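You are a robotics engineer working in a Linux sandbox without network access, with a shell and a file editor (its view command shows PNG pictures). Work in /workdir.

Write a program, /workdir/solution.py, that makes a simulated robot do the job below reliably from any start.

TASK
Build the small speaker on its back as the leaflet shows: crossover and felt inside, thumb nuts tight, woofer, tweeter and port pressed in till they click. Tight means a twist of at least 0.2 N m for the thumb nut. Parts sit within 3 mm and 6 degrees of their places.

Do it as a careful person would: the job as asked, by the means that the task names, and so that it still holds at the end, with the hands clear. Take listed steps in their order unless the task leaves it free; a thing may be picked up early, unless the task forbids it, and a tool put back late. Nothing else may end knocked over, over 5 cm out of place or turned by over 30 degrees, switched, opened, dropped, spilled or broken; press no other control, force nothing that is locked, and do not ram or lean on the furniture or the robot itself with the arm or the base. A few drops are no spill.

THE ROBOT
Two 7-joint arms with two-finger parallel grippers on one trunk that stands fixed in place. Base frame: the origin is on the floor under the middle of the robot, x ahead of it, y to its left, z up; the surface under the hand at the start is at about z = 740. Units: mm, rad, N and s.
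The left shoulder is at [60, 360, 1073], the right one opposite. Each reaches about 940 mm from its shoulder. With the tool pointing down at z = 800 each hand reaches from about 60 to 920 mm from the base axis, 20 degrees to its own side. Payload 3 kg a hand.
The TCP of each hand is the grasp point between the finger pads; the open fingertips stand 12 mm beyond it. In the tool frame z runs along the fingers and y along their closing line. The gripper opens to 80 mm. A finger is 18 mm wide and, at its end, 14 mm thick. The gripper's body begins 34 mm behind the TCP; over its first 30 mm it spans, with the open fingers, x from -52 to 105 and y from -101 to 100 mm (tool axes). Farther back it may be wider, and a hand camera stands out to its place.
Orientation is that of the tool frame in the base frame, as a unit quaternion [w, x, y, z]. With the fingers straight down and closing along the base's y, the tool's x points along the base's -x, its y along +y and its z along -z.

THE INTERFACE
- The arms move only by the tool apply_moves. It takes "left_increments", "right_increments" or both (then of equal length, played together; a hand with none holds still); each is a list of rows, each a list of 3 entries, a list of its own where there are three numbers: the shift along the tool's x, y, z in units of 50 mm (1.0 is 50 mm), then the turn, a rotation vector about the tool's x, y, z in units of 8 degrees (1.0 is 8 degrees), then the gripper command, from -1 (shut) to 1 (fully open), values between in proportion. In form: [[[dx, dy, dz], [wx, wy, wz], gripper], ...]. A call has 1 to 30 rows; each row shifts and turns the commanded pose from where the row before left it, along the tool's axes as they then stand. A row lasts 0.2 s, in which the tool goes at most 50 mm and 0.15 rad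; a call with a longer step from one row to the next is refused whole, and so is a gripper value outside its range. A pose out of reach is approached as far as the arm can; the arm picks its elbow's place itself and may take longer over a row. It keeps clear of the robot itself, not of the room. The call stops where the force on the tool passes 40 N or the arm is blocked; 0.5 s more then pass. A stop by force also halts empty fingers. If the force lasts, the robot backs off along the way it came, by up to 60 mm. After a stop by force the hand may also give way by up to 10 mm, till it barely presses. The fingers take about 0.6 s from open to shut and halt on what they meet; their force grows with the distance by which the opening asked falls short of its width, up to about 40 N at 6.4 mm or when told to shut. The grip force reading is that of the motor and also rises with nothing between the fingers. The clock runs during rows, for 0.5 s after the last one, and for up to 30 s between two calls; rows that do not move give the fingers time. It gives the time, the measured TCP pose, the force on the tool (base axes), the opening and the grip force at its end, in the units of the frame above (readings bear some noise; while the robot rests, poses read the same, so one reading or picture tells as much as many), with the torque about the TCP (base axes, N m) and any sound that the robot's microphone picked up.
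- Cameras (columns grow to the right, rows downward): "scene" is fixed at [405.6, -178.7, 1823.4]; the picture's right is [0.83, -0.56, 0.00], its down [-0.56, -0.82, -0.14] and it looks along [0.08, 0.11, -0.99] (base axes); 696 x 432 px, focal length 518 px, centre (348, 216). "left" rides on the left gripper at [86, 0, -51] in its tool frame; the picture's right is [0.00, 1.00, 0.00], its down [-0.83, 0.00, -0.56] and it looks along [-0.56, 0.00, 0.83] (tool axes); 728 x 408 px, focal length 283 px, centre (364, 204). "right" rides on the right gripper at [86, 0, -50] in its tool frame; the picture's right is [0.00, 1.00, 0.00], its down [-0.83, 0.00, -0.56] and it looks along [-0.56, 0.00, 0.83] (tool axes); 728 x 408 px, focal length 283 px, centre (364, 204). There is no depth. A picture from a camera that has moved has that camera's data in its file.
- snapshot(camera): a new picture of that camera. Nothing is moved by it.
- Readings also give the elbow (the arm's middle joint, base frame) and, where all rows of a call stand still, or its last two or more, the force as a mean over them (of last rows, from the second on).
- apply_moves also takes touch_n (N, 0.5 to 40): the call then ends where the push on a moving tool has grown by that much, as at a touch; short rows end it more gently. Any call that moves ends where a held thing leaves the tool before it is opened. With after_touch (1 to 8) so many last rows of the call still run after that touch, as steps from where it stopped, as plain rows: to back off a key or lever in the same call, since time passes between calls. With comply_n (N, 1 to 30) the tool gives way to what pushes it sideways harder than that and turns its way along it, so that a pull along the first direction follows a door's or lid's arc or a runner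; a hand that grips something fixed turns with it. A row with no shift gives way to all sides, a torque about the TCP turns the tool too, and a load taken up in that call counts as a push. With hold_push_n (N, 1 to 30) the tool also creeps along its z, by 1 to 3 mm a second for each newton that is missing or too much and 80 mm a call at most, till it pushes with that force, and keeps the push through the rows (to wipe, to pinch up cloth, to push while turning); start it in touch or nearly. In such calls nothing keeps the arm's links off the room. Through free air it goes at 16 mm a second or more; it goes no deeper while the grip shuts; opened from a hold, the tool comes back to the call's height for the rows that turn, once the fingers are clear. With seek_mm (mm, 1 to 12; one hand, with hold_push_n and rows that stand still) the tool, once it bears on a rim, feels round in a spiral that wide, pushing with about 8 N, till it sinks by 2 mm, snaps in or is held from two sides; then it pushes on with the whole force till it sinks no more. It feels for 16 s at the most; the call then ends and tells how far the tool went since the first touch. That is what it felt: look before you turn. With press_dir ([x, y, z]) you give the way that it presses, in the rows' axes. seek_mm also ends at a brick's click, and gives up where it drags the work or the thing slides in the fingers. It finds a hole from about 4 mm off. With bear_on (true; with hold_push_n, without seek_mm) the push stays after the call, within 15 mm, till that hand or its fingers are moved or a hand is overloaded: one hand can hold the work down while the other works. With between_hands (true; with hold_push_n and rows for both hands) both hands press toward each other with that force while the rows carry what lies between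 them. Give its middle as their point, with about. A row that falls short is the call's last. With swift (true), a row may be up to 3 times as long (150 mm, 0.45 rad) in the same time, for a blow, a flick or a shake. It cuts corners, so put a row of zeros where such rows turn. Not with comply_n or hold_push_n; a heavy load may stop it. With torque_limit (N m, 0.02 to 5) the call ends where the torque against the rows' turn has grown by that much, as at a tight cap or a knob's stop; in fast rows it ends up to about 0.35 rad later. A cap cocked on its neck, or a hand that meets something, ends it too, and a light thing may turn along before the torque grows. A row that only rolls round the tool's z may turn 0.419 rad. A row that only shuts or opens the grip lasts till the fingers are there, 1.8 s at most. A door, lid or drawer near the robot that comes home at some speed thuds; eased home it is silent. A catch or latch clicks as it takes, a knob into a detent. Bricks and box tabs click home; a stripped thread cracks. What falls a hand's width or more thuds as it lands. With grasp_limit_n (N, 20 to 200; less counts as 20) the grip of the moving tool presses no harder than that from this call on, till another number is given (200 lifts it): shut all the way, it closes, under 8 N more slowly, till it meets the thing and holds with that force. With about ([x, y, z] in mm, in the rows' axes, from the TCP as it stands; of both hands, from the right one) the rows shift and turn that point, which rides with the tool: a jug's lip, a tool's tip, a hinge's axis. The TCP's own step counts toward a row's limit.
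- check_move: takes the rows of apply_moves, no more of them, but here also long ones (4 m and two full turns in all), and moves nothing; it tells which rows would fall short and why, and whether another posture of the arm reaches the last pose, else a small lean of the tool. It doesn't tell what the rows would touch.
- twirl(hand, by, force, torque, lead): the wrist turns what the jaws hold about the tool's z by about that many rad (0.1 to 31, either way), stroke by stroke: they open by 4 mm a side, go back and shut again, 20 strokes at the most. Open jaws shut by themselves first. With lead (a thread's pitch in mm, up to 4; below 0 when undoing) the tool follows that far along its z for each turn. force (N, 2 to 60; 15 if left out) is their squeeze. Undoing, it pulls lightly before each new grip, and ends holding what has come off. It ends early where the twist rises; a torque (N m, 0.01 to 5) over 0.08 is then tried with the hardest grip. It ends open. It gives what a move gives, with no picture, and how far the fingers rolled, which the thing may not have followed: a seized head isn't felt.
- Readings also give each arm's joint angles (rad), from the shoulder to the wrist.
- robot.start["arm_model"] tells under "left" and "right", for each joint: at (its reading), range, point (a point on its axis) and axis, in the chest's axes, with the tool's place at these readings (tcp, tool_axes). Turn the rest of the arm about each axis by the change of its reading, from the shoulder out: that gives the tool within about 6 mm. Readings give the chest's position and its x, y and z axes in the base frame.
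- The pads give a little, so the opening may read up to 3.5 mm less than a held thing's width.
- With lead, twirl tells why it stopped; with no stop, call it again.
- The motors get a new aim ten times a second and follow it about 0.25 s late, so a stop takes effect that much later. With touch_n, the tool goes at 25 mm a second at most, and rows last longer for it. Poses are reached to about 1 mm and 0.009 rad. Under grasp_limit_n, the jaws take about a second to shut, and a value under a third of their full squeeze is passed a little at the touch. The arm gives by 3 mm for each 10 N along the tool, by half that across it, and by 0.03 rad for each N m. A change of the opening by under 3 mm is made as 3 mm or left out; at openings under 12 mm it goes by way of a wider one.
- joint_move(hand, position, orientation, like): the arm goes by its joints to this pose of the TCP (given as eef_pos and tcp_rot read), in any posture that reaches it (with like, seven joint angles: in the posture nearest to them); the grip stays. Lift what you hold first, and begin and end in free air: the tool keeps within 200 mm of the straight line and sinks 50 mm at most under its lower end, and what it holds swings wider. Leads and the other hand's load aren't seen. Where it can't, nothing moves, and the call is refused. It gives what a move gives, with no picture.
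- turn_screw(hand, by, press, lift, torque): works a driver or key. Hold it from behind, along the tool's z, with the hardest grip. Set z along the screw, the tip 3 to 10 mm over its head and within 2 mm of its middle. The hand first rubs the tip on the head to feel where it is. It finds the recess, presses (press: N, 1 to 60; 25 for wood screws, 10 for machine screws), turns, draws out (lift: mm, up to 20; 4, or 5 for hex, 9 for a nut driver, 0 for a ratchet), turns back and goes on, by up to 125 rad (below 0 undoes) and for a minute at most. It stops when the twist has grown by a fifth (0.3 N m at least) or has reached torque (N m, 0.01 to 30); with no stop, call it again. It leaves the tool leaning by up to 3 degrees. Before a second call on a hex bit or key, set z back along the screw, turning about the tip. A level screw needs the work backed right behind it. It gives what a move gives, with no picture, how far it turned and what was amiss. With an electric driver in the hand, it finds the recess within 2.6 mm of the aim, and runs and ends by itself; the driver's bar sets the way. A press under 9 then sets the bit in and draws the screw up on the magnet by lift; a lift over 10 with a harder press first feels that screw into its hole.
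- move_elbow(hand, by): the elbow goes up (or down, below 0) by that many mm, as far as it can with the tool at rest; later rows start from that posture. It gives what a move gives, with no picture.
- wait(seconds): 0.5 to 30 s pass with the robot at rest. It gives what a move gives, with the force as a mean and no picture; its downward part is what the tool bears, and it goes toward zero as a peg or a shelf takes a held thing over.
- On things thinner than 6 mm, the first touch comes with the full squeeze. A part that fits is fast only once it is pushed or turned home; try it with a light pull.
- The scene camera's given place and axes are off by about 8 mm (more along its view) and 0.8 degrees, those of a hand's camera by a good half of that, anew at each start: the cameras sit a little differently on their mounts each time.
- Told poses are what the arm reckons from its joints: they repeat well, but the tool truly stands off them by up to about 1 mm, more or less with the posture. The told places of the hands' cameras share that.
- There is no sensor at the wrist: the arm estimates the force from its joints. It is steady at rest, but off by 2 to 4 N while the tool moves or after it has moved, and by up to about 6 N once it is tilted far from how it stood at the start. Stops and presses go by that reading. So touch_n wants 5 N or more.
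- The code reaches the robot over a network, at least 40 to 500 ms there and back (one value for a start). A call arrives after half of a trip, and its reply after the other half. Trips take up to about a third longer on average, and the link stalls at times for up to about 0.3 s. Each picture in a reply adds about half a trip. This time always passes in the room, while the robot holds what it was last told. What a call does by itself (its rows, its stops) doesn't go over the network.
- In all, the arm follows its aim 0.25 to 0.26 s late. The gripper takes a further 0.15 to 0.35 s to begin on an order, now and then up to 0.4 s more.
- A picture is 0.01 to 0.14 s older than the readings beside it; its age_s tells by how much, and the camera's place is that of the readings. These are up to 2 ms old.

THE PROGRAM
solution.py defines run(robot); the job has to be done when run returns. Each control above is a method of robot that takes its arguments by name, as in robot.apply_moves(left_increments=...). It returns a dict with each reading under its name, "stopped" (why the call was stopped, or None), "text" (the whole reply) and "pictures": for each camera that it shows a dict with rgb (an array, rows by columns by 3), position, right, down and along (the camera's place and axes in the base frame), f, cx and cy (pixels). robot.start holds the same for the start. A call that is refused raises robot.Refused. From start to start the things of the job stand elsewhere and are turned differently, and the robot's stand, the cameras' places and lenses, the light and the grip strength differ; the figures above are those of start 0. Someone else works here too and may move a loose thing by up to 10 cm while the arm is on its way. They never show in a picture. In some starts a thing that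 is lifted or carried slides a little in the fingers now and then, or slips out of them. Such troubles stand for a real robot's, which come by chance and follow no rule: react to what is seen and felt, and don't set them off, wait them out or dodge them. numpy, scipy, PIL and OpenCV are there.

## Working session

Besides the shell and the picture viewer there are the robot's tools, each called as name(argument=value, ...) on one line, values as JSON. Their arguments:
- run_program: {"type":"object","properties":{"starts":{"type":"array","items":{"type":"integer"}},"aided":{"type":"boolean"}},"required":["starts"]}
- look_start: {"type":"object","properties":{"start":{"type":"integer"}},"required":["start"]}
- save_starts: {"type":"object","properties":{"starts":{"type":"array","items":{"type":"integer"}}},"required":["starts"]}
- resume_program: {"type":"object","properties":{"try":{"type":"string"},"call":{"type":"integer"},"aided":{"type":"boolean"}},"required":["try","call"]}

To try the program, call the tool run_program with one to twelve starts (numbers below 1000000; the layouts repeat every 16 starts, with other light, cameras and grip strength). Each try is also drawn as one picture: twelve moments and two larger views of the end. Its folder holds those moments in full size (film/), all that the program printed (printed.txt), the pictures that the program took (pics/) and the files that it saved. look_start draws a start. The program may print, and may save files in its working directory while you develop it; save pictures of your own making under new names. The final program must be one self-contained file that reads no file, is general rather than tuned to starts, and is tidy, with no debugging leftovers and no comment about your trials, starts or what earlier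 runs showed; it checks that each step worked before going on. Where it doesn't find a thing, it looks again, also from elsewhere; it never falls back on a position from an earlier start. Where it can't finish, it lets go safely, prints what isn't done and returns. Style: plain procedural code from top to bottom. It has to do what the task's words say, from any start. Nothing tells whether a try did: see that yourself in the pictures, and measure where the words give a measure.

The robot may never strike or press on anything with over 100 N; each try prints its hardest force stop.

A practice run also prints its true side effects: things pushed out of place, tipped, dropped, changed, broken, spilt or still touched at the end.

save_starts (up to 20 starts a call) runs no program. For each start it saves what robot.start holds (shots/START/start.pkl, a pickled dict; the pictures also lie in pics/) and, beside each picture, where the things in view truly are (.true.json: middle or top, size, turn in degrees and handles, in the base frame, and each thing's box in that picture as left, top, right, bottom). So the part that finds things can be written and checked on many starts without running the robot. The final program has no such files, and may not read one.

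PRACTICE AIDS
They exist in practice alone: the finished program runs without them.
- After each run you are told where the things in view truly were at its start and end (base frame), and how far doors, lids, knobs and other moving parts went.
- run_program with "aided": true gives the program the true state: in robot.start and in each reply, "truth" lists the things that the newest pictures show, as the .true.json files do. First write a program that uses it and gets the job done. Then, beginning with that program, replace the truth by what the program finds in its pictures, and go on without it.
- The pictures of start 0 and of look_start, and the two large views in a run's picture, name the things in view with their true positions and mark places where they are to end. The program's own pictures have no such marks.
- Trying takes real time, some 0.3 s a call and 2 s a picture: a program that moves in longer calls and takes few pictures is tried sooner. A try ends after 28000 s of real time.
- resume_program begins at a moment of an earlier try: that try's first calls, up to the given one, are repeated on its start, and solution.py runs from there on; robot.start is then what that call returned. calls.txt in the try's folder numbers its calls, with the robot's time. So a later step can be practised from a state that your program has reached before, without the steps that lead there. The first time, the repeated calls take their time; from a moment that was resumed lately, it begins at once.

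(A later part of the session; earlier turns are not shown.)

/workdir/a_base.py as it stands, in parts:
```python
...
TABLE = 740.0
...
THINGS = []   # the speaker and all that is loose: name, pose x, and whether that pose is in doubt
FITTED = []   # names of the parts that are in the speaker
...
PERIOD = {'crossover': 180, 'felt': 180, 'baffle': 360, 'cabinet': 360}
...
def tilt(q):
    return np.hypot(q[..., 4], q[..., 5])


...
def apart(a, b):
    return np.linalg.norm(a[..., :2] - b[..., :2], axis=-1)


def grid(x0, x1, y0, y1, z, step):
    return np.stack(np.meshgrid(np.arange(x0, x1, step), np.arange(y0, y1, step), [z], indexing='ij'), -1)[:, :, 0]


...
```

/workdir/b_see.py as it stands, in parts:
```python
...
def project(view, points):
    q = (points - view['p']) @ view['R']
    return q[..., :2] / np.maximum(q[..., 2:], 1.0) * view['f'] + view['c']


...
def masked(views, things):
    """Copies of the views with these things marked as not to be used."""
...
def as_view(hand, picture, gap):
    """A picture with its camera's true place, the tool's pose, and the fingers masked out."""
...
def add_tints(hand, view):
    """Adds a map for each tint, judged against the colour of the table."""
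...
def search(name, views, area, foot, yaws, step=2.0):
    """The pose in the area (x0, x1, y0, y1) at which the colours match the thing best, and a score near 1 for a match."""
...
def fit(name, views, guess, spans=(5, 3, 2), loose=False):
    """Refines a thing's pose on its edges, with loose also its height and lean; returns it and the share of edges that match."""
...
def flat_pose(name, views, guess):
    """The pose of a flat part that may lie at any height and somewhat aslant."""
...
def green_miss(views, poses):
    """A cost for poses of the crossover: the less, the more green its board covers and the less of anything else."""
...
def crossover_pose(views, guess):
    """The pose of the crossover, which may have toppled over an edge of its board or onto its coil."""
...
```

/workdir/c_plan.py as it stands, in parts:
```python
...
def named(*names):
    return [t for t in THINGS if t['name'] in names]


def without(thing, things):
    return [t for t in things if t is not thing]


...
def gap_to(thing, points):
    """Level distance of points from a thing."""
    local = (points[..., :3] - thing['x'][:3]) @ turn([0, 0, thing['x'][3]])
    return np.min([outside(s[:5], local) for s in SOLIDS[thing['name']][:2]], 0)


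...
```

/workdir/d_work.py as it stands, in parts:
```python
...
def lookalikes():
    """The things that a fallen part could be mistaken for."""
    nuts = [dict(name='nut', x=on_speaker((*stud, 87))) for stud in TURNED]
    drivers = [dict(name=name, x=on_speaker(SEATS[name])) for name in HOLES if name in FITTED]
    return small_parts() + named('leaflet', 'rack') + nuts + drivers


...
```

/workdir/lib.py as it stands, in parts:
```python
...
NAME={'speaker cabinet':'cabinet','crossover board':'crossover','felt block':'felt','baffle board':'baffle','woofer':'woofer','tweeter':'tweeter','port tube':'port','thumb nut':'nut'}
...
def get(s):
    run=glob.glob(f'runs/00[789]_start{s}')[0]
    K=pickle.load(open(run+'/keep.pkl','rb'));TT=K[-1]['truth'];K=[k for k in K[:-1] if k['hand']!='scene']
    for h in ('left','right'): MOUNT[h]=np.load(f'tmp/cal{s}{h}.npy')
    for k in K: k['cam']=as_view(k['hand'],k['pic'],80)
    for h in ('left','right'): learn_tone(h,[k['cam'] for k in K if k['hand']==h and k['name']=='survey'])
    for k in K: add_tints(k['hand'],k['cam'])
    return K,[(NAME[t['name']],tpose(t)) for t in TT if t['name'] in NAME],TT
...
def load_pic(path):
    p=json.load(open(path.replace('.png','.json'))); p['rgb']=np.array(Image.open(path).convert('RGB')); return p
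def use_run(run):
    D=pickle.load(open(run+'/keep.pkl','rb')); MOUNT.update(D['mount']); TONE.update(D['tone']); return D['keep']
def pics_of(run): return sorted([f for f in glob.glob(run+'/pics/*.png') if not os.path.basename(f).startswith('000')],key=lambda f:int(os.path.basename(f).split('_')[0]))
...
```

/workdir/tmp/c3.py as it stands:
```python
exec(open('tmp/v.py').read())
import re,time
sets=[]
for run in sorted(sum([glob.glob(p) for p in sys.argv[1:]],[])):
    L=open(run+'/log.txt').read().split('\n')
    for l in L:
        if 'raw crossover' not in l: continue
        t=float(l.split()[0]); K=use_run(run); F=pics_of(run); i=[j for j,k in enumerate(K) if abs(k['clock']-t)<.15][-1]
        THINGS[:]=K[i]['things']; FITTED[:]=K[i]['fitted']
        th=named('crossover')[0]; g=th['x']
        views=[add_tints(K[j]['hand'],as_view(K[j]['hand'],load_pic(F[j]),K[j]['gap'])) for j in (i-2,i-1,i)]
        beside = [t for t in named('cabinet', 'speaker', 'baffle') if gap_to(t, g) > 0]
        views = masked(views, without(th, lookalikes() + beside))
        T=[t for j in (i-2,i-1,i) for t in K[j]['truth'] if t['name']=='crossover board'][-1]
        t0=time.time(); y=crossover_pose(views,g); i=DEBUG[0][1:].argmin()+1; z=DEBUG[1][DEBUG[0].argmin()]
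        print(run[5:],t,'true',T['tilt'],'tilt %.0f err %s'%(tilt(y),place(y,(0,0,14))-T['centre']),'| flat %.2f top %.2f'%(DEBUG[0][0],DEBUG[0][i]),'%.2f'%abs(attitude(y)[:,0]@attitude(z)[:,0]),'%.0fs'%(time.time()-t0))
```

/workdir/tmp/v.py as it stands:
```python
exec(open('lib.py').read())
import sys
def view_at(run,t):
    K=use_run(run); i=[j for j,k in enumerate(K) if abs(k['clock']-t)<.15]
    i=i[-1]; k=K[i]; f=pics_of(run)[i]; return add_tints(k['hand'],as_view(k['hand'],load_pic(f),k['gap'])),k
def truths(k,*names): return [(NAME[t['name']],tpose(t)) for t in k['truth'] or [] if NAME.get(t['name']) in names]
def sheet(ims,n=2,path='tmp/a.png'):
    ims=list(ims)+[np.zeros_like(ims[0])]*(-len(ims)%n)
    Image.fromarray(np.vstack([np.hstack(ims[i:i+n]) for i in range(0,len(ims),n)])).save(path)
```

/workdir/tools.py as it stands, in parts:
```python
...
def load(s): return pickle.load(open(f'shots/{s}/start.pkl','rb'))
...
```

```bash
cd /workdir && awk '$1>225 && $1<245' runs/041_start144/trace.txt | cut -c1-520; for s in 150 153; do echo == $s; grep -E 'STEP|TROUBLE|DROP|EXAMINE|relocate|picked|put down|MOVED|fallen|SLID' runs/041_start$s/log.txt | cut -c1-200 | grep -A28 DROP | head -60; done
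```

```text
 237.0 right 8 {} [590.7 -90.5 960.    0.    0.1  -0.2] F [0.5, -1.7, 0.4] T [0.28, 0.05, 0.08] w 79.8 0.0 elb [211.0, -297.1, 1355.9] [0.309, 0.272, 0.169, 2.016, -0.066, 0.86, 0.515] None []
 243.8 right 11 {} [ 310.4 -320.9  908.3  -32.2   -0.5    0. ] F [0.9, -0.7, 0.1] T [0.19, 0.2, -0.05] w 79.8 0.2 elb [-88.8, -71.0, 1042.0] [-0.841, -1.712, 1.401, 3.03, 1.412, 1.735, -0.169] None ['right hand out of reach, approached as far as the arm can: row 11 (row 11: joint 2, 4 at its end (1 is at the shoulder); short by 21.0 mm and 0.035 rad)']
== 150
 132.5 DROP at [ 496.2 -360.9  860.    -2.8  -56.     2.8] 84.77375710668892
 145.8    SLID crossover board [ 0.4  0.3 -0.1  0.1 56. ] tilt 56.0 at [ 495.6 -360.5  984.6   -2.9  -55.9    2.8]
 150.1    MOVED crossover board [ 484. -360.  852.] -> [ 421. -357.  754.] yaw 177.0 177.0 tilt 0 hands [ 429.9  380.  1050. ] [ 496.4 -360.8  860.2]
 154.3 STEP right
 205.6 EXAMINE crossover [ 420.5 -356.2  740.    -2.5    0.     0. ] [-0.5  0.8  0.   0.5] tilt 0
 205.6 STEP drop
 233.0 picked crossover right [ 420.5 -356.7  770.    -2.4   -0.    -0. ] err [ 0.7  0.6  0.7 -0.  -0.1 -0.2] width 23.4 [-1.8, -0.5, 0.9]
 233.0 DROP at [ 465.3 -259.5  860.    15.2  -50.8  -13.8] 84.72024178629772
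 244.9    SLID crossover board [ 0.4 -0.  -0.4 -0.5 53. ] tilt 53.0 at [ 464.9 -259.6  978.4   15.1  -51.   -14. ]
 249.0    MOVED crossover board [ 452. -263.  851.] -> [  11. -367.   33.] yaw -166.0 -158.0 tilt 23 hands [ 429.8  380.1 1050.1] [ 465.3 -259.2  859.9]
 250.8    MOVED crossover board [  11. -367.   33.] -> [  -4. -343.   14.] yaw -158.0 -171.0 tilt 0 hands [ 429.9  380.1 1050. ] [ 464.7 -259.4  978.8]
 252.8 STEP right
 315.9 fallen crossover [ 347. -209.  800.  150.    0.    0.] 0.12 [351. 134. 800. -39.] tilt 0
 347.0 EXAMINE crossover [ 513.5 -295.4  821.   116.2  -16.8    5.7] [521.5  46.2 820.3 -72.8] tilt 0
 347.0 relocate crossover [ 513.5 -295.4  821.   116.2  -16.8    5.7]  10.2 right [ 520.4 -298.1  846.5    4.3   -7.2    6.6] 34.0
 364.2 picked crossover right [ 520.4 -298.1  846.5    4.3   -7.2    6.6] err [ 0.1  0.2 -0.9 -0.2 -0.   0.1] width 0.0 [-0.6, -0.5, -0.2]
 364.2 TROUBLE right the fingers missed the crossover
 427.1 fallen crossover [ 368. -218.  827.  156.    0.    0.] 0.14 [372. 125. 827. -33.] tilt 0
 455.2 EXAMINE crossover [ 551.5 -292.6  843.7  103.8  -11.5    7.6] [558.3  48.5 843.3 -85.2] tilt 0
 455.2 relocate crossover [ 551.5 -292.6  843.7  103.8  -11.5    7.6]  10.3 right [ 556.1 -296.2  869.5    0.8   -3.2    7.8] 34.0
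 470.7 picked crossover right [ 556.1 -296.2  869.5    0.8   -3.2    7.8] err [ 0.9  0.5 -0.3  0.1 -0.  -0.1] width 0.0 [-1.0, -1.1, 1.4]
 470.7 TROUBLE right the fingers missed the crossover
 535.7 fallen crossover [ 368. -218.  827.  156.    0.    0.] 0.12 [372. 125. 827. -33.] tilt 0
 567.2 EXAMINE crossover [ 578.1 -252.9  837.1   86.   -15.7   -2.3] [585.9  90.7 836.5  77. ] tilt 0
 567.2 relocate crossover [ 578.1 -252.9  837.1   86.   -15.7   -2.3]  10.4 right [ 584.7 -251.9  862.7   11.6   -7.8   -0.7] 34.0
 584.6 picked crossover right [ 584.7 -251.9  862.7   11.6   -7.8   -0.7] err [ 0.4 -0.1 -0.9 -0.1 -0.  -0.1] width 0.0 [-0.7, -0.8, 0.4]
 584.6 TROUBLE right the fingers missed the crossover
 647.1 fallen crossover [ 353. -212.  827.  156.    0.    0.] 0.13 [357. 131. 827. -33.] tilt 0
 679.0 EXAMINE crossover [ 636.  -292.6  829.2   96.3   12.3    5.7] [637.   49.  828.8  87.3] tilt 0
 679.0 relocate crossover [ 636.  -292.6  829.2   96.3   12.3    5.7]  10.5 right [ 631.  -295.2  855.     3.6    5.     5.2] 34.0
 696.8 picked crossover right [ 631.  -295.2  855.     3.6    5.     5.2] err [0.2 0.3 0.3 0.1 0.1 0.1] width 0.0 [-1.0, -1.2, 0.6]
 696.8 TROUBLE right the fingers missed the crossover
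 760.9 fallen crossover [ 341. -206.  827.  156.    0.    0.] 0.13 [345. 137. 827. -33.] tilt 0
 793.3 EXAMINE crossover [ 653.4 -251.6  799.7   81.8    2.8   -7.8] [656.7  93.3 799.5  72.8] tilt 0
 793.3 relocate crossover [ 653.4 -251.6  799.7   81.8    2.8   -7.8]  10.4 right [ 652.2 -247.9  825.9   14.2    1.4   -8.2] 27.0
 812.0 picked crossover right [ 652.2 -247.9  825.9   14.2    1.4   -8.2] err [ 0.4  0.2 -0.8  0.   0.2 -0. ] width 0.0 [-0.3, -0.6, -0.7]
== 153
  58.3 DROP at [454.  -78.2 860.   37.3 -40.9 -31.2] 84.64526650655478
  71.4    SLID crossover board [ 0.5 -0.3 -0.4  0.4 51. ] tilt 51.0 at [453.5 -78.1 977.5  37.2 -40.8 -31.2]
  75.2    MOVED crossover board [445. -86. 851.] -> [ 306. -192.  754.] yaw 127.0 123.0 tilt 0 hands [ 429.7  379.6 1049.9] [454.3 -78.5 859.9]
  79.1 STEP right
 141.4 fallen crossover [ 320. -185.  740.  156.    0.    0.] 0.36 [14.  7.  0. 33.] tilt 0
 181.9 EXAMINE crossover [ 305.2 -191.1  740.   122.7    0.     0. ] [-0.8  0.9  0.  -0.3] tilt 0
 224.4    MOVED speaker cabinet [ 638. -109.  789.] -> [ 613. -110.  790.] yaw -88.0 -88.0 tilt 0 hands [ 430.3  380.1 1049.9] [ 513.9 -112.7  813.5]
 232.9 STEP drop
 232.9 relocate crossover [ 305.2 -191.1  740.   122.7    0.     0. ]  11.2 left [ 305.2 -191.1  766.   -62.9   -0.     0. ] 34.0
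 258.6 picked crossover left [ 305.4 -191.4  766.   -63.1   -0.     0. ] err [-0.1  0.1  0.1 -0.  -0.1 -0.2] width 23.5 [-0.5, -3.1, 2.2]
 271.4 put down crossover [400.  -25.  765.7 -48.1  -0.    0. ] z 766.1 [-0.8, -2.4, 1.8]
 296.6 picked crossover right [400.  -24.8 770.   47.7  -0.   -0. ] err [-0.5 -0.4 -0.1 -0.2 -0.2 -0.2] width 23.5 [-0.1, 2.9, -0.7]
 296.6 DROP at [ 432.4 -126.7  860.    23.6  -46.5  -20.3] 83.90944797857313
 309.3    SLID crossover board [ 0.5  1.1 -0.2  0.2 50. ] tilt 50.0 at [ 432.4 -127.   976.    23.4  -46.5  -20.1]
 311.9    MOVED crossover board [ 421. -131.  850.] -> [ 254. -201.  754.] yaw 114.0 117.0 tilt 0 hands [ 430.   380.2 1049.7] [ 432.3 -126.6  860.2]
 315.7 STEP right
 378.1 fallen crossover [ 320. -191.  827.   12.    0.    0.] 0.22 [66. 10. 87. 75.] tilt 0
 407.5 EXAMINE crossover [ 474.3 -174.1  835.9  112.8  -22.3    9.4] [225.6  24.7  94.7  -4.2] tilt 0
 407.5 relocate crossover [ 474.3 -174.1  835.9  112.8  -22.3    9.4]  9.7 right [ 483.4 -178.5  860.7    3.6   -8.6   10.5] 34.0
 423.2 picked crossover right [ 483.4 -178.5  860.7    3.6   -8.6   10.5] err [ 0.3 -0.6  0.  -0.1  0.1  0.1] width 0.0 [-0.6, 1.2, 1.2]
 423.2 TROUBLE right the fingers missed the crossover
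 488.3 fallen crossover [ 320. -227.  827.    0.    0.    0.] 0.19 [ 66. -26.  87.  63.] tilt 0
 519.6 EXAMINE crossover [ 529.6 -217.9  829.2   89.1    1.3   -1.8] [275.3 -16.5  89.2 -27.9] tilt 0
 519.6 relocate crossover [ 529.6 -217.9  829.2   89.1    1.3   -1.8]  11.0 right [ 529.1 -217.1  855.3   18.4    0.7   -1.9] 33.0
 535.9 picked crossover right [ 529.1 -217.1  855.3   18.4    0.7   -1.9] err [-0.2  0.1 -1.1 -0.2 -0.   0.1] width 0.0 [-0.3, 1.9, 1.6]
 535.9 TROUBLE right the fingers missed the crossover
 598.2 fallen crossover [ 320. -191.  827.   12.    0.    0.] 0.21 [66. 10. 87. 75.] tilt 0
 631.6 EXAMINE crossover [ 582.9 -255.   785.4   99.2   17.3   17.6] [324.8 -58.1  44.2 -17.8] tilt 0
 631.6 relocate crossover [ 582.9 -255.   785.4   99.2   17.3   17.6]  9.7 right [ 576.1 -262.5  810.1   24.8    5.1   12.2] 20.0
 650.0 picked crossover right [ 576.1 -262.5  810.1   24.8    5.1   12.2] err [ 1.2  0.  -1.7  0.1 -0.  -0.1] width 0.0 [0.2, 1.6, -0.3]
 650.0 TROUBLE right the fingers missed the crossover
 717.4 fallen crossover [ 320. -227.  827.    0.    0.    0.] 0.20 [ 66. -26.  87.  63.] tilt 0
 747.5 EXAMINE crossover [ 593.3 -309.8  742.    76.4  -22.1   -9.2] [ 344.5 -106.6    0.8  -40.6] tilt 0
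 747.5 relocate crossover [ 593.3 -309.8  742.    76.4  -22.1   -9.2]  -29.1 right [ 602.  -305.5  766.7   20.5   -6.    -9.8] -13.0
 767.8 TROUBLE right the right hand did not get down: stopped in row 3 (right hand): the force on the tool changed by as much as was asked; the commanded pose now lies on the row's line, as far along 
 830.4 fallen crossover [ 320. -191.  827.   12.    0.    0.] 0.20 [66. 10. 87. 75.] tilt 0
 863.8 EXAMINE crossover [ 624.4 -307.   771.4    3.3    1.6    6.6] [ 370.  -107.6   31.4   66.3] tilt 0
 863.8 relocate crossover [ 624.4 -307.   771.4    3.3    1.6    6.6]  10.3 right [ 623.8 -309.8  797.5   53.5   -0.4    3.7] 14.0
 881.5 picked crossover right [ 623.8 -309.8  797.5   53.5   -0.4    3.7] err [ 0.3  0.7 -0.7 -0.   0.1 -0. ] width 0.0 [0.8, 1.2, 0.3]
 881.5 TROUBLE right the fingers missed the crossover
 946.6 fallen crossover [ 320. -191.  827.   12.    0.    0.] 0.21 [66. 10. 87. 75.] tilt 0
```

```bash
cd /workdir && (timeout 570 python tmp/c3.py 'runs/032*' 'runs/034*' 'runs/036*' 'runs/041_start156' > tmp/o0.txt 2>&1 &) ; cat > tmp/n1.py <<'E'
exec(open('tmp/v.py').read())
for run in sorted(glob.glob('runs/038*')+glob.glob('runs/041*')):
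    K=use_run(run); F=pics_of(run)
    L=[l for l in open(run+'/log.txt') if ' pic ' in l]
    idx=[i for i,k in enumerate(K) if abs(k['at'][2]-1040)<3][:12]
    views=[add_tints(K[j]['hand'],as_view(K[j]['hand'],load_pic(F[j]),80)) for j in idx]
    out=[]
    for name in ('woofer','crossover','felt','port','tweeter','nut'):
        x,s=search(name,views,(240,320,-620,300),TABLE,np.arange(0,PERIOD.get(name,1),12),3)
        out.append('%s %.2f (%d,%d)'%(name[:4],s,x[0],x[1]))
    print(run[5:],*out)
E
timeout 500 python tmp/n1.py; python - <<'E'
import pickle
L=pickle.load(open('/workdir/tmp/layouts.pkl','rb'))
print(type(L), len(L)); 
k=list(L)[0] if isinstance(L,dict) else 0
print(str(L[k])[:600])
E
sleep 100; cat tmp/o0.txt
```

```text
038_start124 woof 0.00 (252,-68) cros 0.07 (264,-68) felt 0.00 (300,208) port 0.00 (240,-620) twee 0.12 (240,16) nut 0.01 (255,-56)
038_start127 woof 0.00 (240,-620) cros 0.09 (267,-233) felt 0.13 (270,-134) port 0.00 (240,-620) twee 0.46 (276,-98) nut 0.00 (240,-620)
038_start128 woof 0.00 (255,-104) cros 0.16 (261,-77) felt 0.00 (315,4) port 0.00 (240,-620) twee 0.15 (240,16) nut 0.00 (246,-119)
038_start129 woof 0.00 (240,-620) cros 0.05 (264,-59) felt 0.06 (303,190) port 0.00 (240,-620) twee 0.42 (273,-92) nut 0.00 (240,-620)
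038_start130 woof 0.00 (246,-98) cros 0.19 (255,-68) felt 0.01 (261,139) port 0.00 (240,-620) twee 0.32 (240,-98) nut 0.00 (246,-107)
038_start131 woof 0.00 (240,-620) cros 0.05 (264,-56) felt 0.07 (297,175) port 0.00 (240,-620) twee 0.42 (270,-95) nut 0.00 (240,-620)
038_start132 woof 0.00 (273,-92) cros 0.19 (261,-71) felt 0.00 (273,124) port 0.00 (240,-620) twee 0.21 (264,-95) nut 0.02 (261,-95)
038_start133 woof 0.00 (252,-65) cros 0.21 (264,-65) felt 0.00 (267,154) port 0.00 (240,-620) twee 0.22 (243,-92) nut 0.00 (243,-272)
038_start134 woof 0.00 (318,-122) cros 0.07 (282,-236) felt 0.13 (306,190) port 0.00 (240,-620) twee 0.38 (267,-95) nut 0.00 (318,-122)
038_start135 woof 0.00 (285,-107) cros 0.02 (264,-74) felt 0.00 (306,175) port 0.00 (240,-620) twee 0.08 (240,-101) nut 0.00 (249,-110)
041_start144 woof 0.00 (252,-53) cros 0.19 (261,-71) felt 0.00 (276,124) port 0.00 (240,-620) twee 0.21 (240,-95) nut 0.00 (243,-110)
041_start147 woof 0.00 (240,-620) cros 0.04 (279,-230) felt 0.13 (306,178) port 0.00 (240,-620) twee 0.43 (264,-92) nut 0.00 (240,-620)
041_start150 woof 0.00 (240,-620) cros 0.09 (267,-59) felt 0.19 (309,187) port 0.00 (240,-620) twee 0.41 (270,10) nut 0.00 (240,-620)
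041_start153 woof 0.04 (312,-185) cros 0.38 (309,-191) felt 0.06 (309,-197) port 0.05 (312,-185) twee 0.20 (264,-89) nut 0.17 (318,-182)
041_start156 woof 0.02 (318,-59) cros 0.18 (261,-59) felt 0.06 (315,-128) port 0.00 (315,-251) twee 0.23 (261,-92) nut 0.04 (318,-83)
041_start159 woof 0.00 (252,-116) cros 0.11 (264,-92) felt 0.04 (291,-122) port 0.00 (240,-620) twee 0.43 (270,-98) nut 0.00 (246,-125)
<class 'dict'> 16
[('cabinet', array([615.00091383, -91.10471444, 740.        , -89.        ])), ('crossover', array([608.,  63., 740.,  95.])), ('felt', array([777.,  33., 740., -25.])), ('baffle', array([ 713., -260.,  762., -102.])), ('woofer', array([ 779., -109.,  740.,   -8.])), ('tweeter', array([688., 144., 740., -95.])), ('port', array([375.,  70., 740., 104.])), ('nut', array([699.,  57., 740., 177.])), ('nut', array([ 491., -257.,  740., -178.])), ('nut', array([ 478., -179.,  740., -108.])), ('nut', array([ 566., -258.,  740.,  108.])), ('leaflet', array([ 837.5, -100. ,  740. ,  -90. ])), ('leaflet
```

```bash
cd /workdir && python - <<'E'
import pickle
L=pickle.load(open('/workdir/tmp/layouts.pkl','rb'))
print(sorted((int(x[0]),int(x[1]),n,k) for k in L for n,x in L[k] if x[0]<450))
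print(sorted((int(x[1]),int(x[0]),n,k) for k in L for n,x in L[k] if x[1]<-400))
E
sleep 45; cat tmp/o0.txt; grep -h MOVED runs/03[2-8]*/log.txt | grep -v -E 'cabinet|baffle rest|leaflet' | cut -c1-150 | awk 'NR%1==0' | grep 'tilt 0 ' | head -50
```

```text
[(375, 70, 'port', 0), (378, -235, 'nut', 5), (403, -86, 'crossover', 11), (409, -174, 'nut', 4), (411, 86, 'woofer', 13), (415, -83, 'nut', 13), (426, 12, 'crossover', 12), (428, -44, 'port', 14), (430, -163, 'nut', 13), (435, 44, 'woofer', 4), (437, -50, 'crossover', 7), (438, -202, 'nut', 14), (440, 116, 'port', 7), (446, -291, 'nut', 10), (448, -419, 'nut', 14), (449, -155, 'port', 5)]
[(-485, 830, 'nut', 1), (-444, 693, 'nut', 15), (-419, 448, 'nut', 14), (-415, 678, 'nut', 7), (-409, 801, 'nut', 6), (-405, 690, 'baffle', 14), (-402, 572, 'nut', 8)]
 356.7    MOVED thumb nut [ 459. -103.  747.] -> [ 786. -200.  747.] yaw -42.0 -159.0 tilt 0 hands [ 430.3  380.  1050.6] [ 721.6 -145.7  900. ]
 356.7    MOVED thumb nut [667.  89. 892.] -> [ 459. -103.  747.] yaw -167.0 -42.0 tilt 0 hands [ 430.3  380.  1050.6] [ 721.6 -145.7  900. ]
 968.6    MOVED thumb nut [663.   9. 747.] -> [730. -53. 834.] yaw -78.0 -94.0 tilt 0 hands [ 430.3  380.3 1050.5] [661.6  11.1 950. ]
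 972.5    MOVED thumb nut [662.   8. 939.] -> [565. -34. 834.] yaw -78.0 -10.0 tilt 0 hands [ 430.   380.2 1050.6] [445.8  37.4 949.9]
 979.5    MOVED thumb nut [445.  35. 939.] -> [565. -34. 834.] yaw -108.0 -10.0 tilt 0 hands [ 430.2  380.3 1050.5] [445.8  36.8 800.2]
1014.3    MOVED thumb nut [445.  34. 892.] -> [565. -34. 834.] yaw -113.0 -10.0 tilt 0 hands [ 430.2  380.3 1050.5] [ 553.6 -128.1  899.3]
 271.6    MOVED thumb nut [562.   0. 892.] -> [780.  -2. 747.] yaw 31.0 85.0 tilt 0 hands [ 430.   379.7 1050. ] [ 750.9 -167.8  899.3]
 599.8    MOVED thumb nut [ 377. -235.  891.] -> [594. -61. 834.] yaw 179.0 176.0 tilt 0 hands [ 430.2  379.7 1050.2] [755.  -87.6 898.8]
 610.7    MOVED thumb nut [756. -89. 889.] -> [594. -61. 834.] yaw -102.0 176.0 tilt 0 hands [ 430.3  379.6 1050.3] [429.5 -54.8 899.7]
 705.4    MOVED thumb nut [594. -61. 834.] -> [495. -19. 747.] yaw 176.0 -129.0 tilt 0 hands [ 430.   379.8 1049.9] [513.5  -9.7 899.5]
 705.4    MOVED thumb nut [429. -55. 893.] -> [594. -61. 834.] yaw -163.0 176.0 tilt 0 hands [ 430.   379.8 1049.9] [513.5  -9.7 899.5]
 781.3    MOVED thumb nut [495. -18. 747.] -> [594. -61. 834.] yaw -132.0 176.0 tilt 0 hands [ 429.6  380.  1050.1] [493.8 -18.6 900.4]
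 786.5    MOVED thumb nut [495. -19. 893.] -> [594. -61. 834.] yaw -132.0 176.0 tilt 0 hands [ 429.5  379.9 1050.1] [758.  -87.2 899.9]
 956.0    MOVED thumb nut [780.  -2. 747.] -> [756. -90. 834.] yaw 85.0 -98.0 tilt 0 hands [778.6  -3.2 922.7] [ 569.6 -370.1 1029.6]
 961.0    MOVED thumb nut [781.  -3. 909.] -> [594. -52. 834.] yaw 85.0 173.0 tilt 0 hands [505.2  49.1 922.9] [ 569.7 -370.2 1029.4]
 999.5    MOVED thumb nut [504.  53. 891.] -> [594. -52. 834.] yaw 175.0 173.0 tilt 0 hands [ 429.9  379.9 1049.9] [ 575.  -149.   899.1]
  62.6    MOVED thumb nut [619.  -4. 747.] -> [696.  50. 747.] yaw 92.0 84.0 tilt 0 hands [619.8  -1.9 784.7] [ 569.4 -369.7 1029.4]
 353.8    MOVED thumb nut [ 801. -408.  891.] -> [696.  50. 747.] yaw 164.0 84.0 tilt 0 hands [ 430.4  379.5 1051.6] [615.5 -64.  898.8]
 939.6    MOVED thumb nut [ 599. -155.  834.] -> [615. -62. 834.] yaw 175.0 -129.0 tilt 0 hands [564.4  65.2 901.4] [ 570.3 -368.4 1030.2]
 939.6    MOVED thumb nut [774. 138. 892.] -> [ 599. -155.  834.] yaw -167.0 175.0 tilt 0 hands [564.4  65.2 901.4] [ 570.3 -368.4 1030.2]
 977.6    MOVED thumb nut [ 599. -155.  834.] -> [615. -62. 834.] yaw 175.0 -129.0 tilt 0 hands [ 429.4  380.5 1050.4] [778.2 -89.1 900.5]
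 977.6    MOVED thumb nut [565.  67. 893.] -> [ 599. -155.  834.] yaw -164.0 175.0 tilt 0 hands [ 429.4  380.5 1050.4] [778.2 -89.1 900.5]
 986.4    MOVED thumb nut [ 599. -155.  834.] -> [615. -62. 834.] yaw 175.0 -129.0 tilt 0 hands [ 429.3  380.6 1050.4] [564.8  65.2 900.3]
 986.4    MOVED thumb nut [778. -89. 889.] -> [ 599. -155.  834.] yaw -103.0 175.0 tilt 0 hands [ 429.3  380.6 1050.4] [564.8  65.2 900.3]
1082.7    MOVED thumb nut [ 599. -155.  834.] -> [615. -62. 834.] yaw 175.0 -129.0 tilt 0 hands [ 430.2  379.9 1049.8] [778.  -89.6 900.5]
1082.7    MOVED thumb nut [564.  65. 893.] -> [ 599. -155.  834.] yaw -163.0 175.0 tilt 0 hands [ 430.2  379.9 1049.8] [778.  -89.6 900.5]
 240.8    MOVED thumb nut [ 572. -402.  893.] -> [ 587. -258.  747.] yaw 43.0 -76.0 tilt 0 hands [ 430.7  379.2 1050.5] [ 773.8 -209.2  900.4]
 755.0    MOVED thumb nut [ 544. -175.  747.] -> [626. -86. 834.] yaw 62.0 38.0 tilt 0 hands [ 430.9  379.4 1050.1] [ 543.8 -174.3  899.6]
 331.2    MOVED thumb nut [ 445. -290.  893.] -> [ 532. -206.  747.] yaw -72.0 -21.0 tilt 0 hands [ 430.3  380.1 1050.3] [ 698.8 -155.6  867.1]
 645.5    MOVED thumb nut [761.   1. 747.] -> [780. -58. 747.] yaw 86.0 86.0 tilt 0 hands [ 430.3  380.1 1050.3] [760.   -0.8 784.8]
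 730.2    MOVED thumb nut [780. -58. 747.] -> [ 700. -157.  834.] yaw 89.0 -14.0 tilt 0 hands [ 430.4  379.9 1049.9] [779.6 -56.1 914.7]
 765.5    MOVED thumb nut [ 532. -206.  747.] -> [ 700. -157.  834.] yaw -21.0 -14.0 tilt 0 hands [ 430.4  380.  1049.8] [702.3 -61.6 900.3]
 908.7    MOVED thumb nut [566.  79. 894.] -> [ 698. -158.  834.] yaw 152.0 -16.0 tilt 0 hands [ 430.2  379.9 1050. ] [ 532.2 -208.2  787.4]
 955.9    MOVED thumb nut [567.  82. 892.] -> [ 698. -158.  834.] yaw -65.0 -16.0 tilt 0 hands [ 430.3  380.  1050. ] [ 533.8 -149.8  900.5]
 726.1    MOVED thumb nut [481. -40. 892.] -> [ 761. -145.  834.] yaw -144.0 14.0 tilt 0 hands [ 430.1  380.4 1050.1] [748.4 -52.5 899.8]
 963.9    MOVED thumb nut [750. -53. 834.] -> [585. -69. 834.] yaw 175.0 -89.0 tilt 0 hands [ 430.   380.2 1050.4] [ 595.7 -165.2  900.1]
 963.9    MOVED thumb nut [ 759. -147.  834.] -> [750. -53. 834.] yaw 13.0 175.0 tilt 0 hands [ 430.   380.2 1050.4] [ 595.7 -165.2  900.1]
 963.9    MOVED thumb nut [490. 109. 892.] -> [ 759. -147.  834.] yaw -143.0 13.0 tilt 0 hands [ 430.   380.2 1050.4] [ 595.7 -165.2  900.1]
  88.7    MOVED crossover board [ 533. -210.  754.] -> [ 469. -145.  754.] yaw -124.0 -150.0 tilt 0 hands [ 429.8  379.8 1049.7] [ 532.3 -208.7  800.1
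 320.6    MOVED thumb nut [656.  66. 893.] -> [ 693. -444.  747.] yaw 59.0 131.0 tilt 0 hands [ 430.1  379.8 1050.5] [ 783.9 -228.3  901.1]
 745.8    MOVED thumb nut [ 550. -101.  747.] -> [ 637. -104.  834.] yaw 89.0 89.0 tilt 0 hands [ 430.3  379.9 1050.3] [ 548.  -101.4  900.1]
 750.1    MOVED thumb nut [ 549. -102.  894.] -> [ 637. -104.  834.] yaw 89.0 89.0 tilt 0 hands [ 430.1  379.8 1050.4] [ 617.7 -199.2  900.2]
 328.1    MOVED felt block [622. -23. 753.] -> [557.   8. 753.] yaw -76.0 -75.0 tilt 0 hands [ 430.2  379.9 1050.3] [624.6 -25.1 801.1]
 606.4    MOVED felt block [ 677. -217.  765.] -> [ 681. -210.  765.] yaw -92.0 -96.0 tilt 0 hands [ 430.2  380.  1050.3] [ 802.  -268.8  843. ]
 606.4    MOVED baffle board [ 720. -219.  822.] -> [ 724. -214.  822.] yaw -93.0 -96.0 tilt 0 hands [ 430.2  380.  1050.3] [ 802.  -268.8  843. ]
 752.7    MOVED felt block [ 680. -208.  765.] -> [ 682. -214.  765.] yaw -97.0 -96.0 tilt 0 hands [ 430.2  379.9 1050.3] [ 646.6 -158.6  842.2]
 785.8    MOVED thumb nut [ 795. -278.  834.] -> [ 791. -284.  834.] yaw 35.0 33.0 tilt 0 hands [ 430.3  380.  1050.2] [ 646.6 -157.5  842.7]
 812.6    MOVED thumb nut [ 829. -485.  907.] -> [ 790. -284.  834.] yaw -113.0 33.0 tilt 0 hands [ 430.1  380.  1050.3] [ 609.3 -399.7  915.2]
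 847.4    MOVED thumb nut [ 612. -401.  894.] -> [ 790. -284.  834.] yaw -53.0 33.0 tilt 0 hands [ 430.1  379.4 1049.9] [ 808.3 -187.7  900.2]
1008.4    MOVED thumb nut [ 811. -193.  834.] -> [ 650. -152.  834.] yaw 26.0 -11.0 tilt 0 hands [637.3 -10.4 948.3] [ 570.4 -367.9 1030.9]
```

```bash
cd /workdir && cat tmp/o0.txt; cat > tmp/n2.py <<'E'
exec(open('tmp/v.py').read())
run='runs/041_start153'
K=use_run(run); F=pics_of(run)
idx=[i for i,k in enumerate(K) if abs(k['at'][2]-1040)<3 and 315<k['clock']<380]
ims=[]
for j in idx:
    if K[j]['at'][0]>480: continue
    v=add_tints(K[j]['hand'],as_view(K[j]['hand'],load_pic(F[j]),80))
    im=np.clip(v['image'],0,255).astype(np.uint8).copy()
    for x,c in ((320,(255,0,255)),(270,(0,255,255)),(220,(255,255,0))):
        for u in project(v,grid(x,x+1,-620,300,TABLE,10).reshape(-1,3)): cv2.circle(im,tuple(u.astype(int)),1,c,-1)
    cv2.putText(im,str(K[j]['hand'])+str(K[j]['at'].round()),(5,15),0,.5,(255,0,0))
    ims.append(im)
sheet(ims)
E
python tmp/n2.py
```

```text
(no output)
```

View /workdir/tmp/a.png

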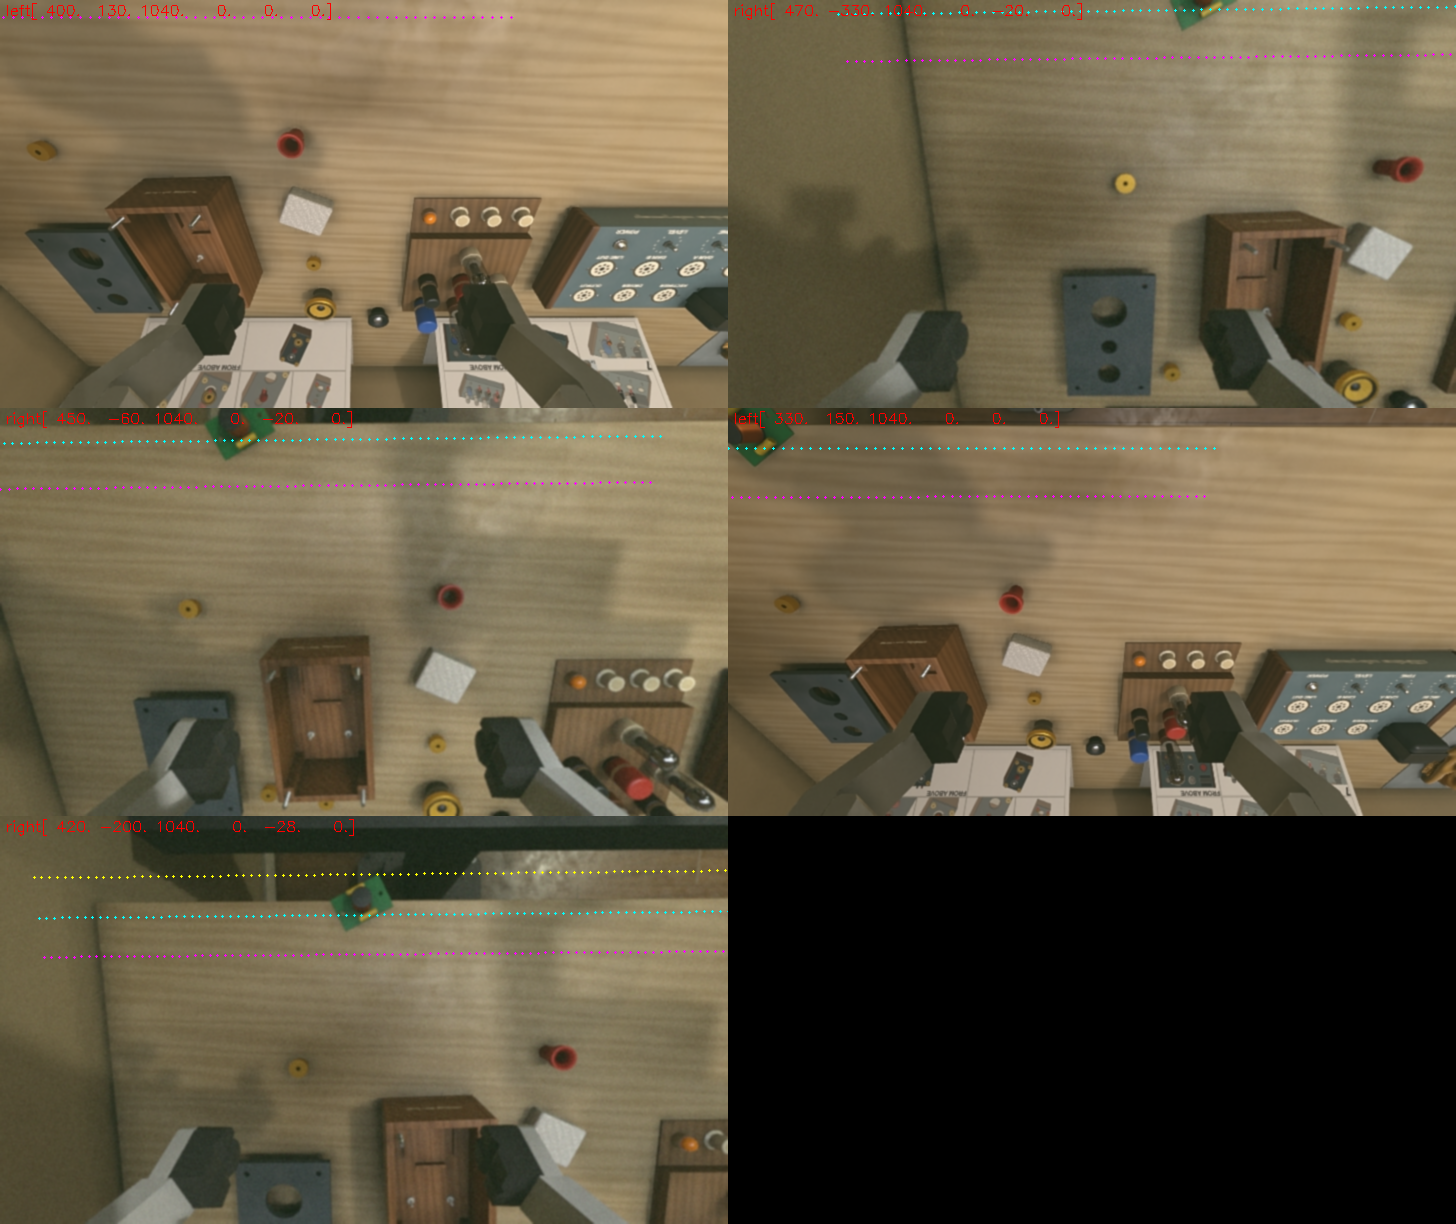

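```bash
cd /workdir && cat tmp/o0.txt; pgrep -fa c3.py; grep -c 'raw crossover' runs/03[246]*/log.txt runs/041_start156/log.txt | grep -v ':0'; grep -h 'EXAMINE crossover' runs/0[23]*/log.txt runs/041_start156/log.txt | awk '{print}' | grep -v ' 740\. ' | cut -c1-140 | head -30
```

```text
12121 timeout 570 python tmp/c3.py runs/032* runs/034* runs/036* runs/041_start156
runs/032_start53/log.txt:1
runs/032_start63/log.txt:1
runs/032_start65/log.txt:2
runs/032_start71/log.txt:2
runs/034_start34/log.txt:2
runs/034_start38/log.txt:2
runs/034_start40/log.txt:3
runs/034_start42/log.txt:4
runs/034_start47/log.txt:3
runs/036_start112/log.txt:1
runs/036_start119/log.txt:1
runs/041_start156/log.txt:4
 227.9 EXAMINE crossover [ 668.3 -120.7  759.5   85.2  -19.     1.9] [ 0.8 -1.1 -0.3 -0.8] tilt 20
 150.5 EXAMINE crossover [ 744.8 -147.4  779.2   60.3   38.6   16.6] [-15.9  -6.1  18.6  -8.7] tilt 138
 258.6 EXAMINE crossover [ 744.8 -147.3  779.1   60.3   38.7   16.6] [-15.8  -6.   18.5  -8.7] tilt 138
 359.2 EXAMINE crossover [ 744.7 -147.5  779.2   60.2   38.8   16.6] [-15.9  -6.2  18.6  -8.8] tilt 138
 155.8 EXAMINE crossover [ 637.1 -105.6  752.2   88.1   -0.6   -0.1] [ 0.2 -0.5  0.2  0.1] tilt 0
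 271.9 EXAMINE crossover [ 638.3 -104.5  752.6   88.2   -0.4   -0.3] [ 0.4 -0.4  0.6 -0.8] tilt 0
 385.4 EXAMINE crossover [ 643.6 -104.3  759.5   84.    17.8   -2.1] [0.4 0.2 0.9 0. ] tilt 18
 167.8 EXAMINE crossover [ 788.8 -179.6  750.6   83.6   -3.3   -0.3] [ 6.6 -5.5 -8.4 -0.4] tilt 95
 270.4 EXAMINE crossover [ 782.8 -178.4  748.1   77.8   -3.2   -8.1] [ 2.6 -2.4 -6.1 -4.2] tilt 111
 377.9 EXAMINE crossover [ 781.3 -179.   751.4   83.3   -3.3    1.8] [ 1.1 -5.4 -2.6  0.3] tilt 111
 523.5 EXAMINE crossover [ 509.6 -258.6  740.7   23.8   -7.3   17.6] [ 7.4  2.2 -2.1  0.8] tilt 111
 517.8 EXAMINE crossover [ 704.9 -124.4  756.4   90.4    0.3   -0. ] [-0.1 -0.4  0.4  0.4] tilt 0
```

```bash
cd /workdir && sleep 60; cat tmp/o0.txt; pgrep -fa c3.py
```

```text
032_start53 129.2 true 0 tilt 0 err [-1.56  1.31 -0.47] | flat -0.45 top -0.13 1.00 9s
032_start63 143.6 true 0 tilt 1 err [-0.94  0.1  -0.41] | flat -0.38 top 0.02 1.00 9s
032_start65 135.8 true 0 tilt 1 err [-1.    0.87 -0.58] | flat -0.34 top -0.04 1.00 9s
032_start65 237.9 true 0 tilt 1 err [-1.45  0.72 -0.03] | flat -0.35 top -0.02 1.00 8s
032_start71 123.3 true 0 tilt 0 err [-0.17  0.51  0.54] | flat -0.41 top -0.07 1.00 9s
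032_start71 230.7 true 0 tilt 0 err [0.25 0.75 0.63] | flat -0.32 top 0.01 1.00 8s
034_start34 103.0 true 0 tilt 1 err [-0.08  1.14 -0.41] | flat -0.42 top -0.07 1.00 8s
034_start34 174.2 true 0 tilt 1 err [ 0.06  0.84 -0.33] | flat -0.39 top -0.12 1.00 9s
034_start38 227.9 true 20 tilt 19 err [ 0.84 -1.14 -0.26] | flat -0.53 top -0.30 1.00 10s
034_start38 272.6 true 0 tilt 0 err [ 0.72 -1.19 -0.01] | flat -0.29 top -0.14 1.00 9s
034_start40 150.5 true 138 tilt 139 err [-0.26  0.91 -0.5 ] | flat -1.45 top -2.30 1.00 11s
034_start40 258.6 true 138 tilt 139 err [-0.23  0.9  -0.54] | flat -1.44 top -2.29 1.00 9s
034_start40 359.2 true 138 tilt 139 err [-0.34  0.71 -0.45] | flat -1.45 top -2.30 1.00 10s
034_start42 155.8 true 0 tilt 1 err [ 0.22 -0.55  0.16] | flat -0.61 top -0.23 1.00 9s
034_start42 271.9 true 0 tilt 0 err [ 0.38 -0.39  0.58] | flat -0.69 top -0.31 1.00 10s
034_start42 385.4 true 18 tilt 18 err [0.36 0.22 0.86] | flat -0.10 top -0.11 0.99 10s
034_start42 428.3 true 0 tilt 0 err [0.58 0.41 0.57] | flat -0.59 top -0.22 1.00 10s
034_start47 167.8 true 95 tilt 98 err [-0.56  0.11 -0.1 ] | flat -0.26 top -1.09 1.00 10s
034_start47 270.4 true 111 tilt 114 err [-0.75  0.52 -0.18] | flat -0.65 top -1.67 1.00 10s
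034_start47 377.9 true 111 tilt 114 err [-0.87  0.72  0.71] | flat -0.53 top -1.66 1.00 10s
036_start112 160.6 true 0 tilt 0 err [-0.22  0.48  0.11] | flat -0.83 top -0.14 1.00 8s
036_start119 128.6 true 0 tilt 0 err [ 0.26  0.69 -1.24] | flat -0.64 top -0.13 1.00 8s
041_start156 148.5 true 0 tilt 1 err [-0.43  0.19  0.59] | flat -0.06 top -0.00 1.00 7s
041_start156 251.3 true 0 tilt 1 err [-0.72  0.47  0.65] | flat -0.21 top -0.02 1.00 9s
041_start156 362.5 true 0 tilt 0 err [-0.5  -0.53  0.46] | flat -0.12 top 0.01 1.00 6s
041_start156 517.8 true 0 tilt 0 err [-0.13 -0.4   0.43] | flat -0.82 top -0.34 1.00 7s
```

```bash
cd /workdir && cat > tmp/c6.py <<'E'
exec(open('tmp/v.py').read())
for run in sorted(sum([glob.glob(p) for p in sys.argv[1:]],[])):
    L=open(run+'/log.txt').read().split('\n'); n=0
    for l in L:
        if not any('raw '+k in l for k in ('crossover','felt','baffle')): continue
        name=l.split()[2]
        n+=1
        if n>6: break
        t=float(l.split()[0]); K=use_run(run); F=pics_of(run); i=[j for j,k in enumerate(K) if abs(k['clock']-t)<.15][-1]
        THINGS[:]=K[i]['things']; FITTED[:]=K[i]['fitted']
        th=named(name)[0]; g=th['x']
        views=[add_tints(K[j]['hand'],as_view(K[j]['hand'],load_pic(F[j]),K[j]['gap'])) for j in (i-2,i-1,i)]
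        beside = [t for t in named('cabinet', 'speaker', 'baffle') if gap_to(t, g) > 0]
        views = masked(views, without(th, lookalikes() + beside))
        T=[t for j in (i-2,i-1,i) for t in K[j]['truth'] or [] if NAME.get(t['name'])==name]
        y=crossover_pose(views,g) if name=='crossover' else flat_pose(name,views,g)
        m=fit(name,views,y,(2,),loose=True)[1]
        print(run[5:],name,t,'tilt %.0f'%tilt(y),'err %.0f'%(apart(y,np.array(T[-1]['centre'])) if T else -1),'match %.2f'%m,'green %.2f'%green_miss(views,y[None])[0],flush=True)
E
(timeout 560 python tmp/c6.py 'runs/041_start1[45][0367]' > tmp/o0.txt 2>&1 &); timeout 550 python tmp/c6.py 'runs/034*' 'runs/036*' 'runs/040_start130' > tmp/o1.txt 2>&1; cat tmp/o0.txt tmp/o1.txt
```

```text
041_start147 crossover 349.5 tilt 18 err 429 match 0.15 green 3.07
041_start147 crossover 477.4 tilt 20 err 489 match 0.17 green 1.18
041_start147 crossover 616.3 tilt 4 err 509 match 0.32 green 1.14
041_start150 crossover 205.6 tilt 0 err 1 match 0.92 green -0.45
041_start150 crossover 347.0 tilt 18 err 520 match 0.26 green 1.15
041_start150 crossover 455.2 tilt 14 err 558 match 0.32 green 1.05
041_start150 crossover 567.2 tilt 16 err 589 match 0.56 green 0.86
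041_start150 crossover 679.0 tilt 14 err 642 match 0.36 green 1.04
041_start150 crossover 793.3 tilt 8 err 664 match 0.30 green 1.19
041_start153 crossover 181.9 tilt 0 err 1 match 0.91 green -0.78
041_start153 crossover 407.5 tilt 24 err 222 match 0.24 green 0.99
041_start153 crossover 519.6 tilt 2 err 276 match 0.38 green 0.87
041_start153 crossover 631.6 tilt 25 err 333 match 0.28 green 0.81
041_start153 crossover 747.5 tilt 24 err 356 match 0.32 green 0.82
041_start153 crossover 863.8 tilt 7 err 385 match 0.32 green 1.00
041_start156 crossover 148.5 tilt 1 err 1 match 0.87 green -0.06
041_start156 crossover 251.3 tilt 1 err 1 match 0.92 green -0.21
041_start156 crossover 362.5 tilt 0 err 1 match 0.88 green -0.12
041_start156 crossover 517.8 tilt 0 err 0 match 0.75 green -0.82
034_start34 crossover 103.0 tilt 1 err 1 match 0.92 green -0.42
034_start34 crossover 174.2 tilt 1 err 1 match 0.93 green -0.39
034_start38 crossover 227.9 tilt 19 err 4 match 0.86 green -0.53
034_start38 crossover 272.6 tilt 0 err 1 match 0.91 green -0.29
034_start38 felt 474.1 tilt 10 err 3 match 0.97 green 1.06
034_start38 felt 509.2 tilt 9 err 3 match 0.97 green 1.04
034_start38 baffle 658.3 tilt 0 err 1 match 0.78 green 2.08
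034_start40 crossover 150.5 tilt 139 err 9 match 0.82 green -2.30
034_start40 crossover 258.6 tilt 139 err 9 match 0.83 green -2.29
034_start40 crossover 359.2 tilt 139 err 9 match 0.85 green -2.30
034_start42 crossover 155.8 tilt 1 err 1 match 0.78 green -0.61
034_start42 crossover 271.9 tilt 0 err 1 match 0.70 green -0.69
034_start42 crossover 385.4 tilt 18 err 5 match 0.83 green -0.10
034_start42 crossover 428.3 tilt 0 err 1 match 0.90 green -0.59
034_start42 felt 633.9 tilt 9 err 2 match 0.79 green 1.30
034_start42 felt 667.6 tilt 9 err 2 match 0.79 green 1.28
034_start47 crossover 167.8 tilt 98 err 14 match 0.73 green -1.09
034_start47 crossover 270.4 tilt 114 err 14 match 0.76 green -1.67
034_start47 crossover 377.9 tilt 114 err 14 match 0.79 green -1.66
036_start112 crossover 160.6 tilt 0 err 1 match 0.95 green -0.83
036_start112 felt 378.2 tilt 1 err 1 match 0.78 green 1.04
036_start119 crossover 128.6 tilt 0 err 1 match 0.92 green -0.64
036_start124 felt 208.4 tilt 1 err 1 match 0.80 green 1.09
040_start130 crossover 130.9 tilt 114 err 14 match 0.70 green -0.38
040_start130 crossover 243.9 tilt 113 err 13 match 0.85 green -0.87
040_start130 crossover 329.2 tilt 113 err 13 match 0.85 green -1.16
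040_start130 crossover 419.9 tilt 113 err 14 match 0.73 green -0.25
040_start130 crossover 543.4 tilt 0 err 0 match 0.92 green -0.66
040_start130 crossover 746.4 tilt 16 err 61 match 0.28 green 1.01
```

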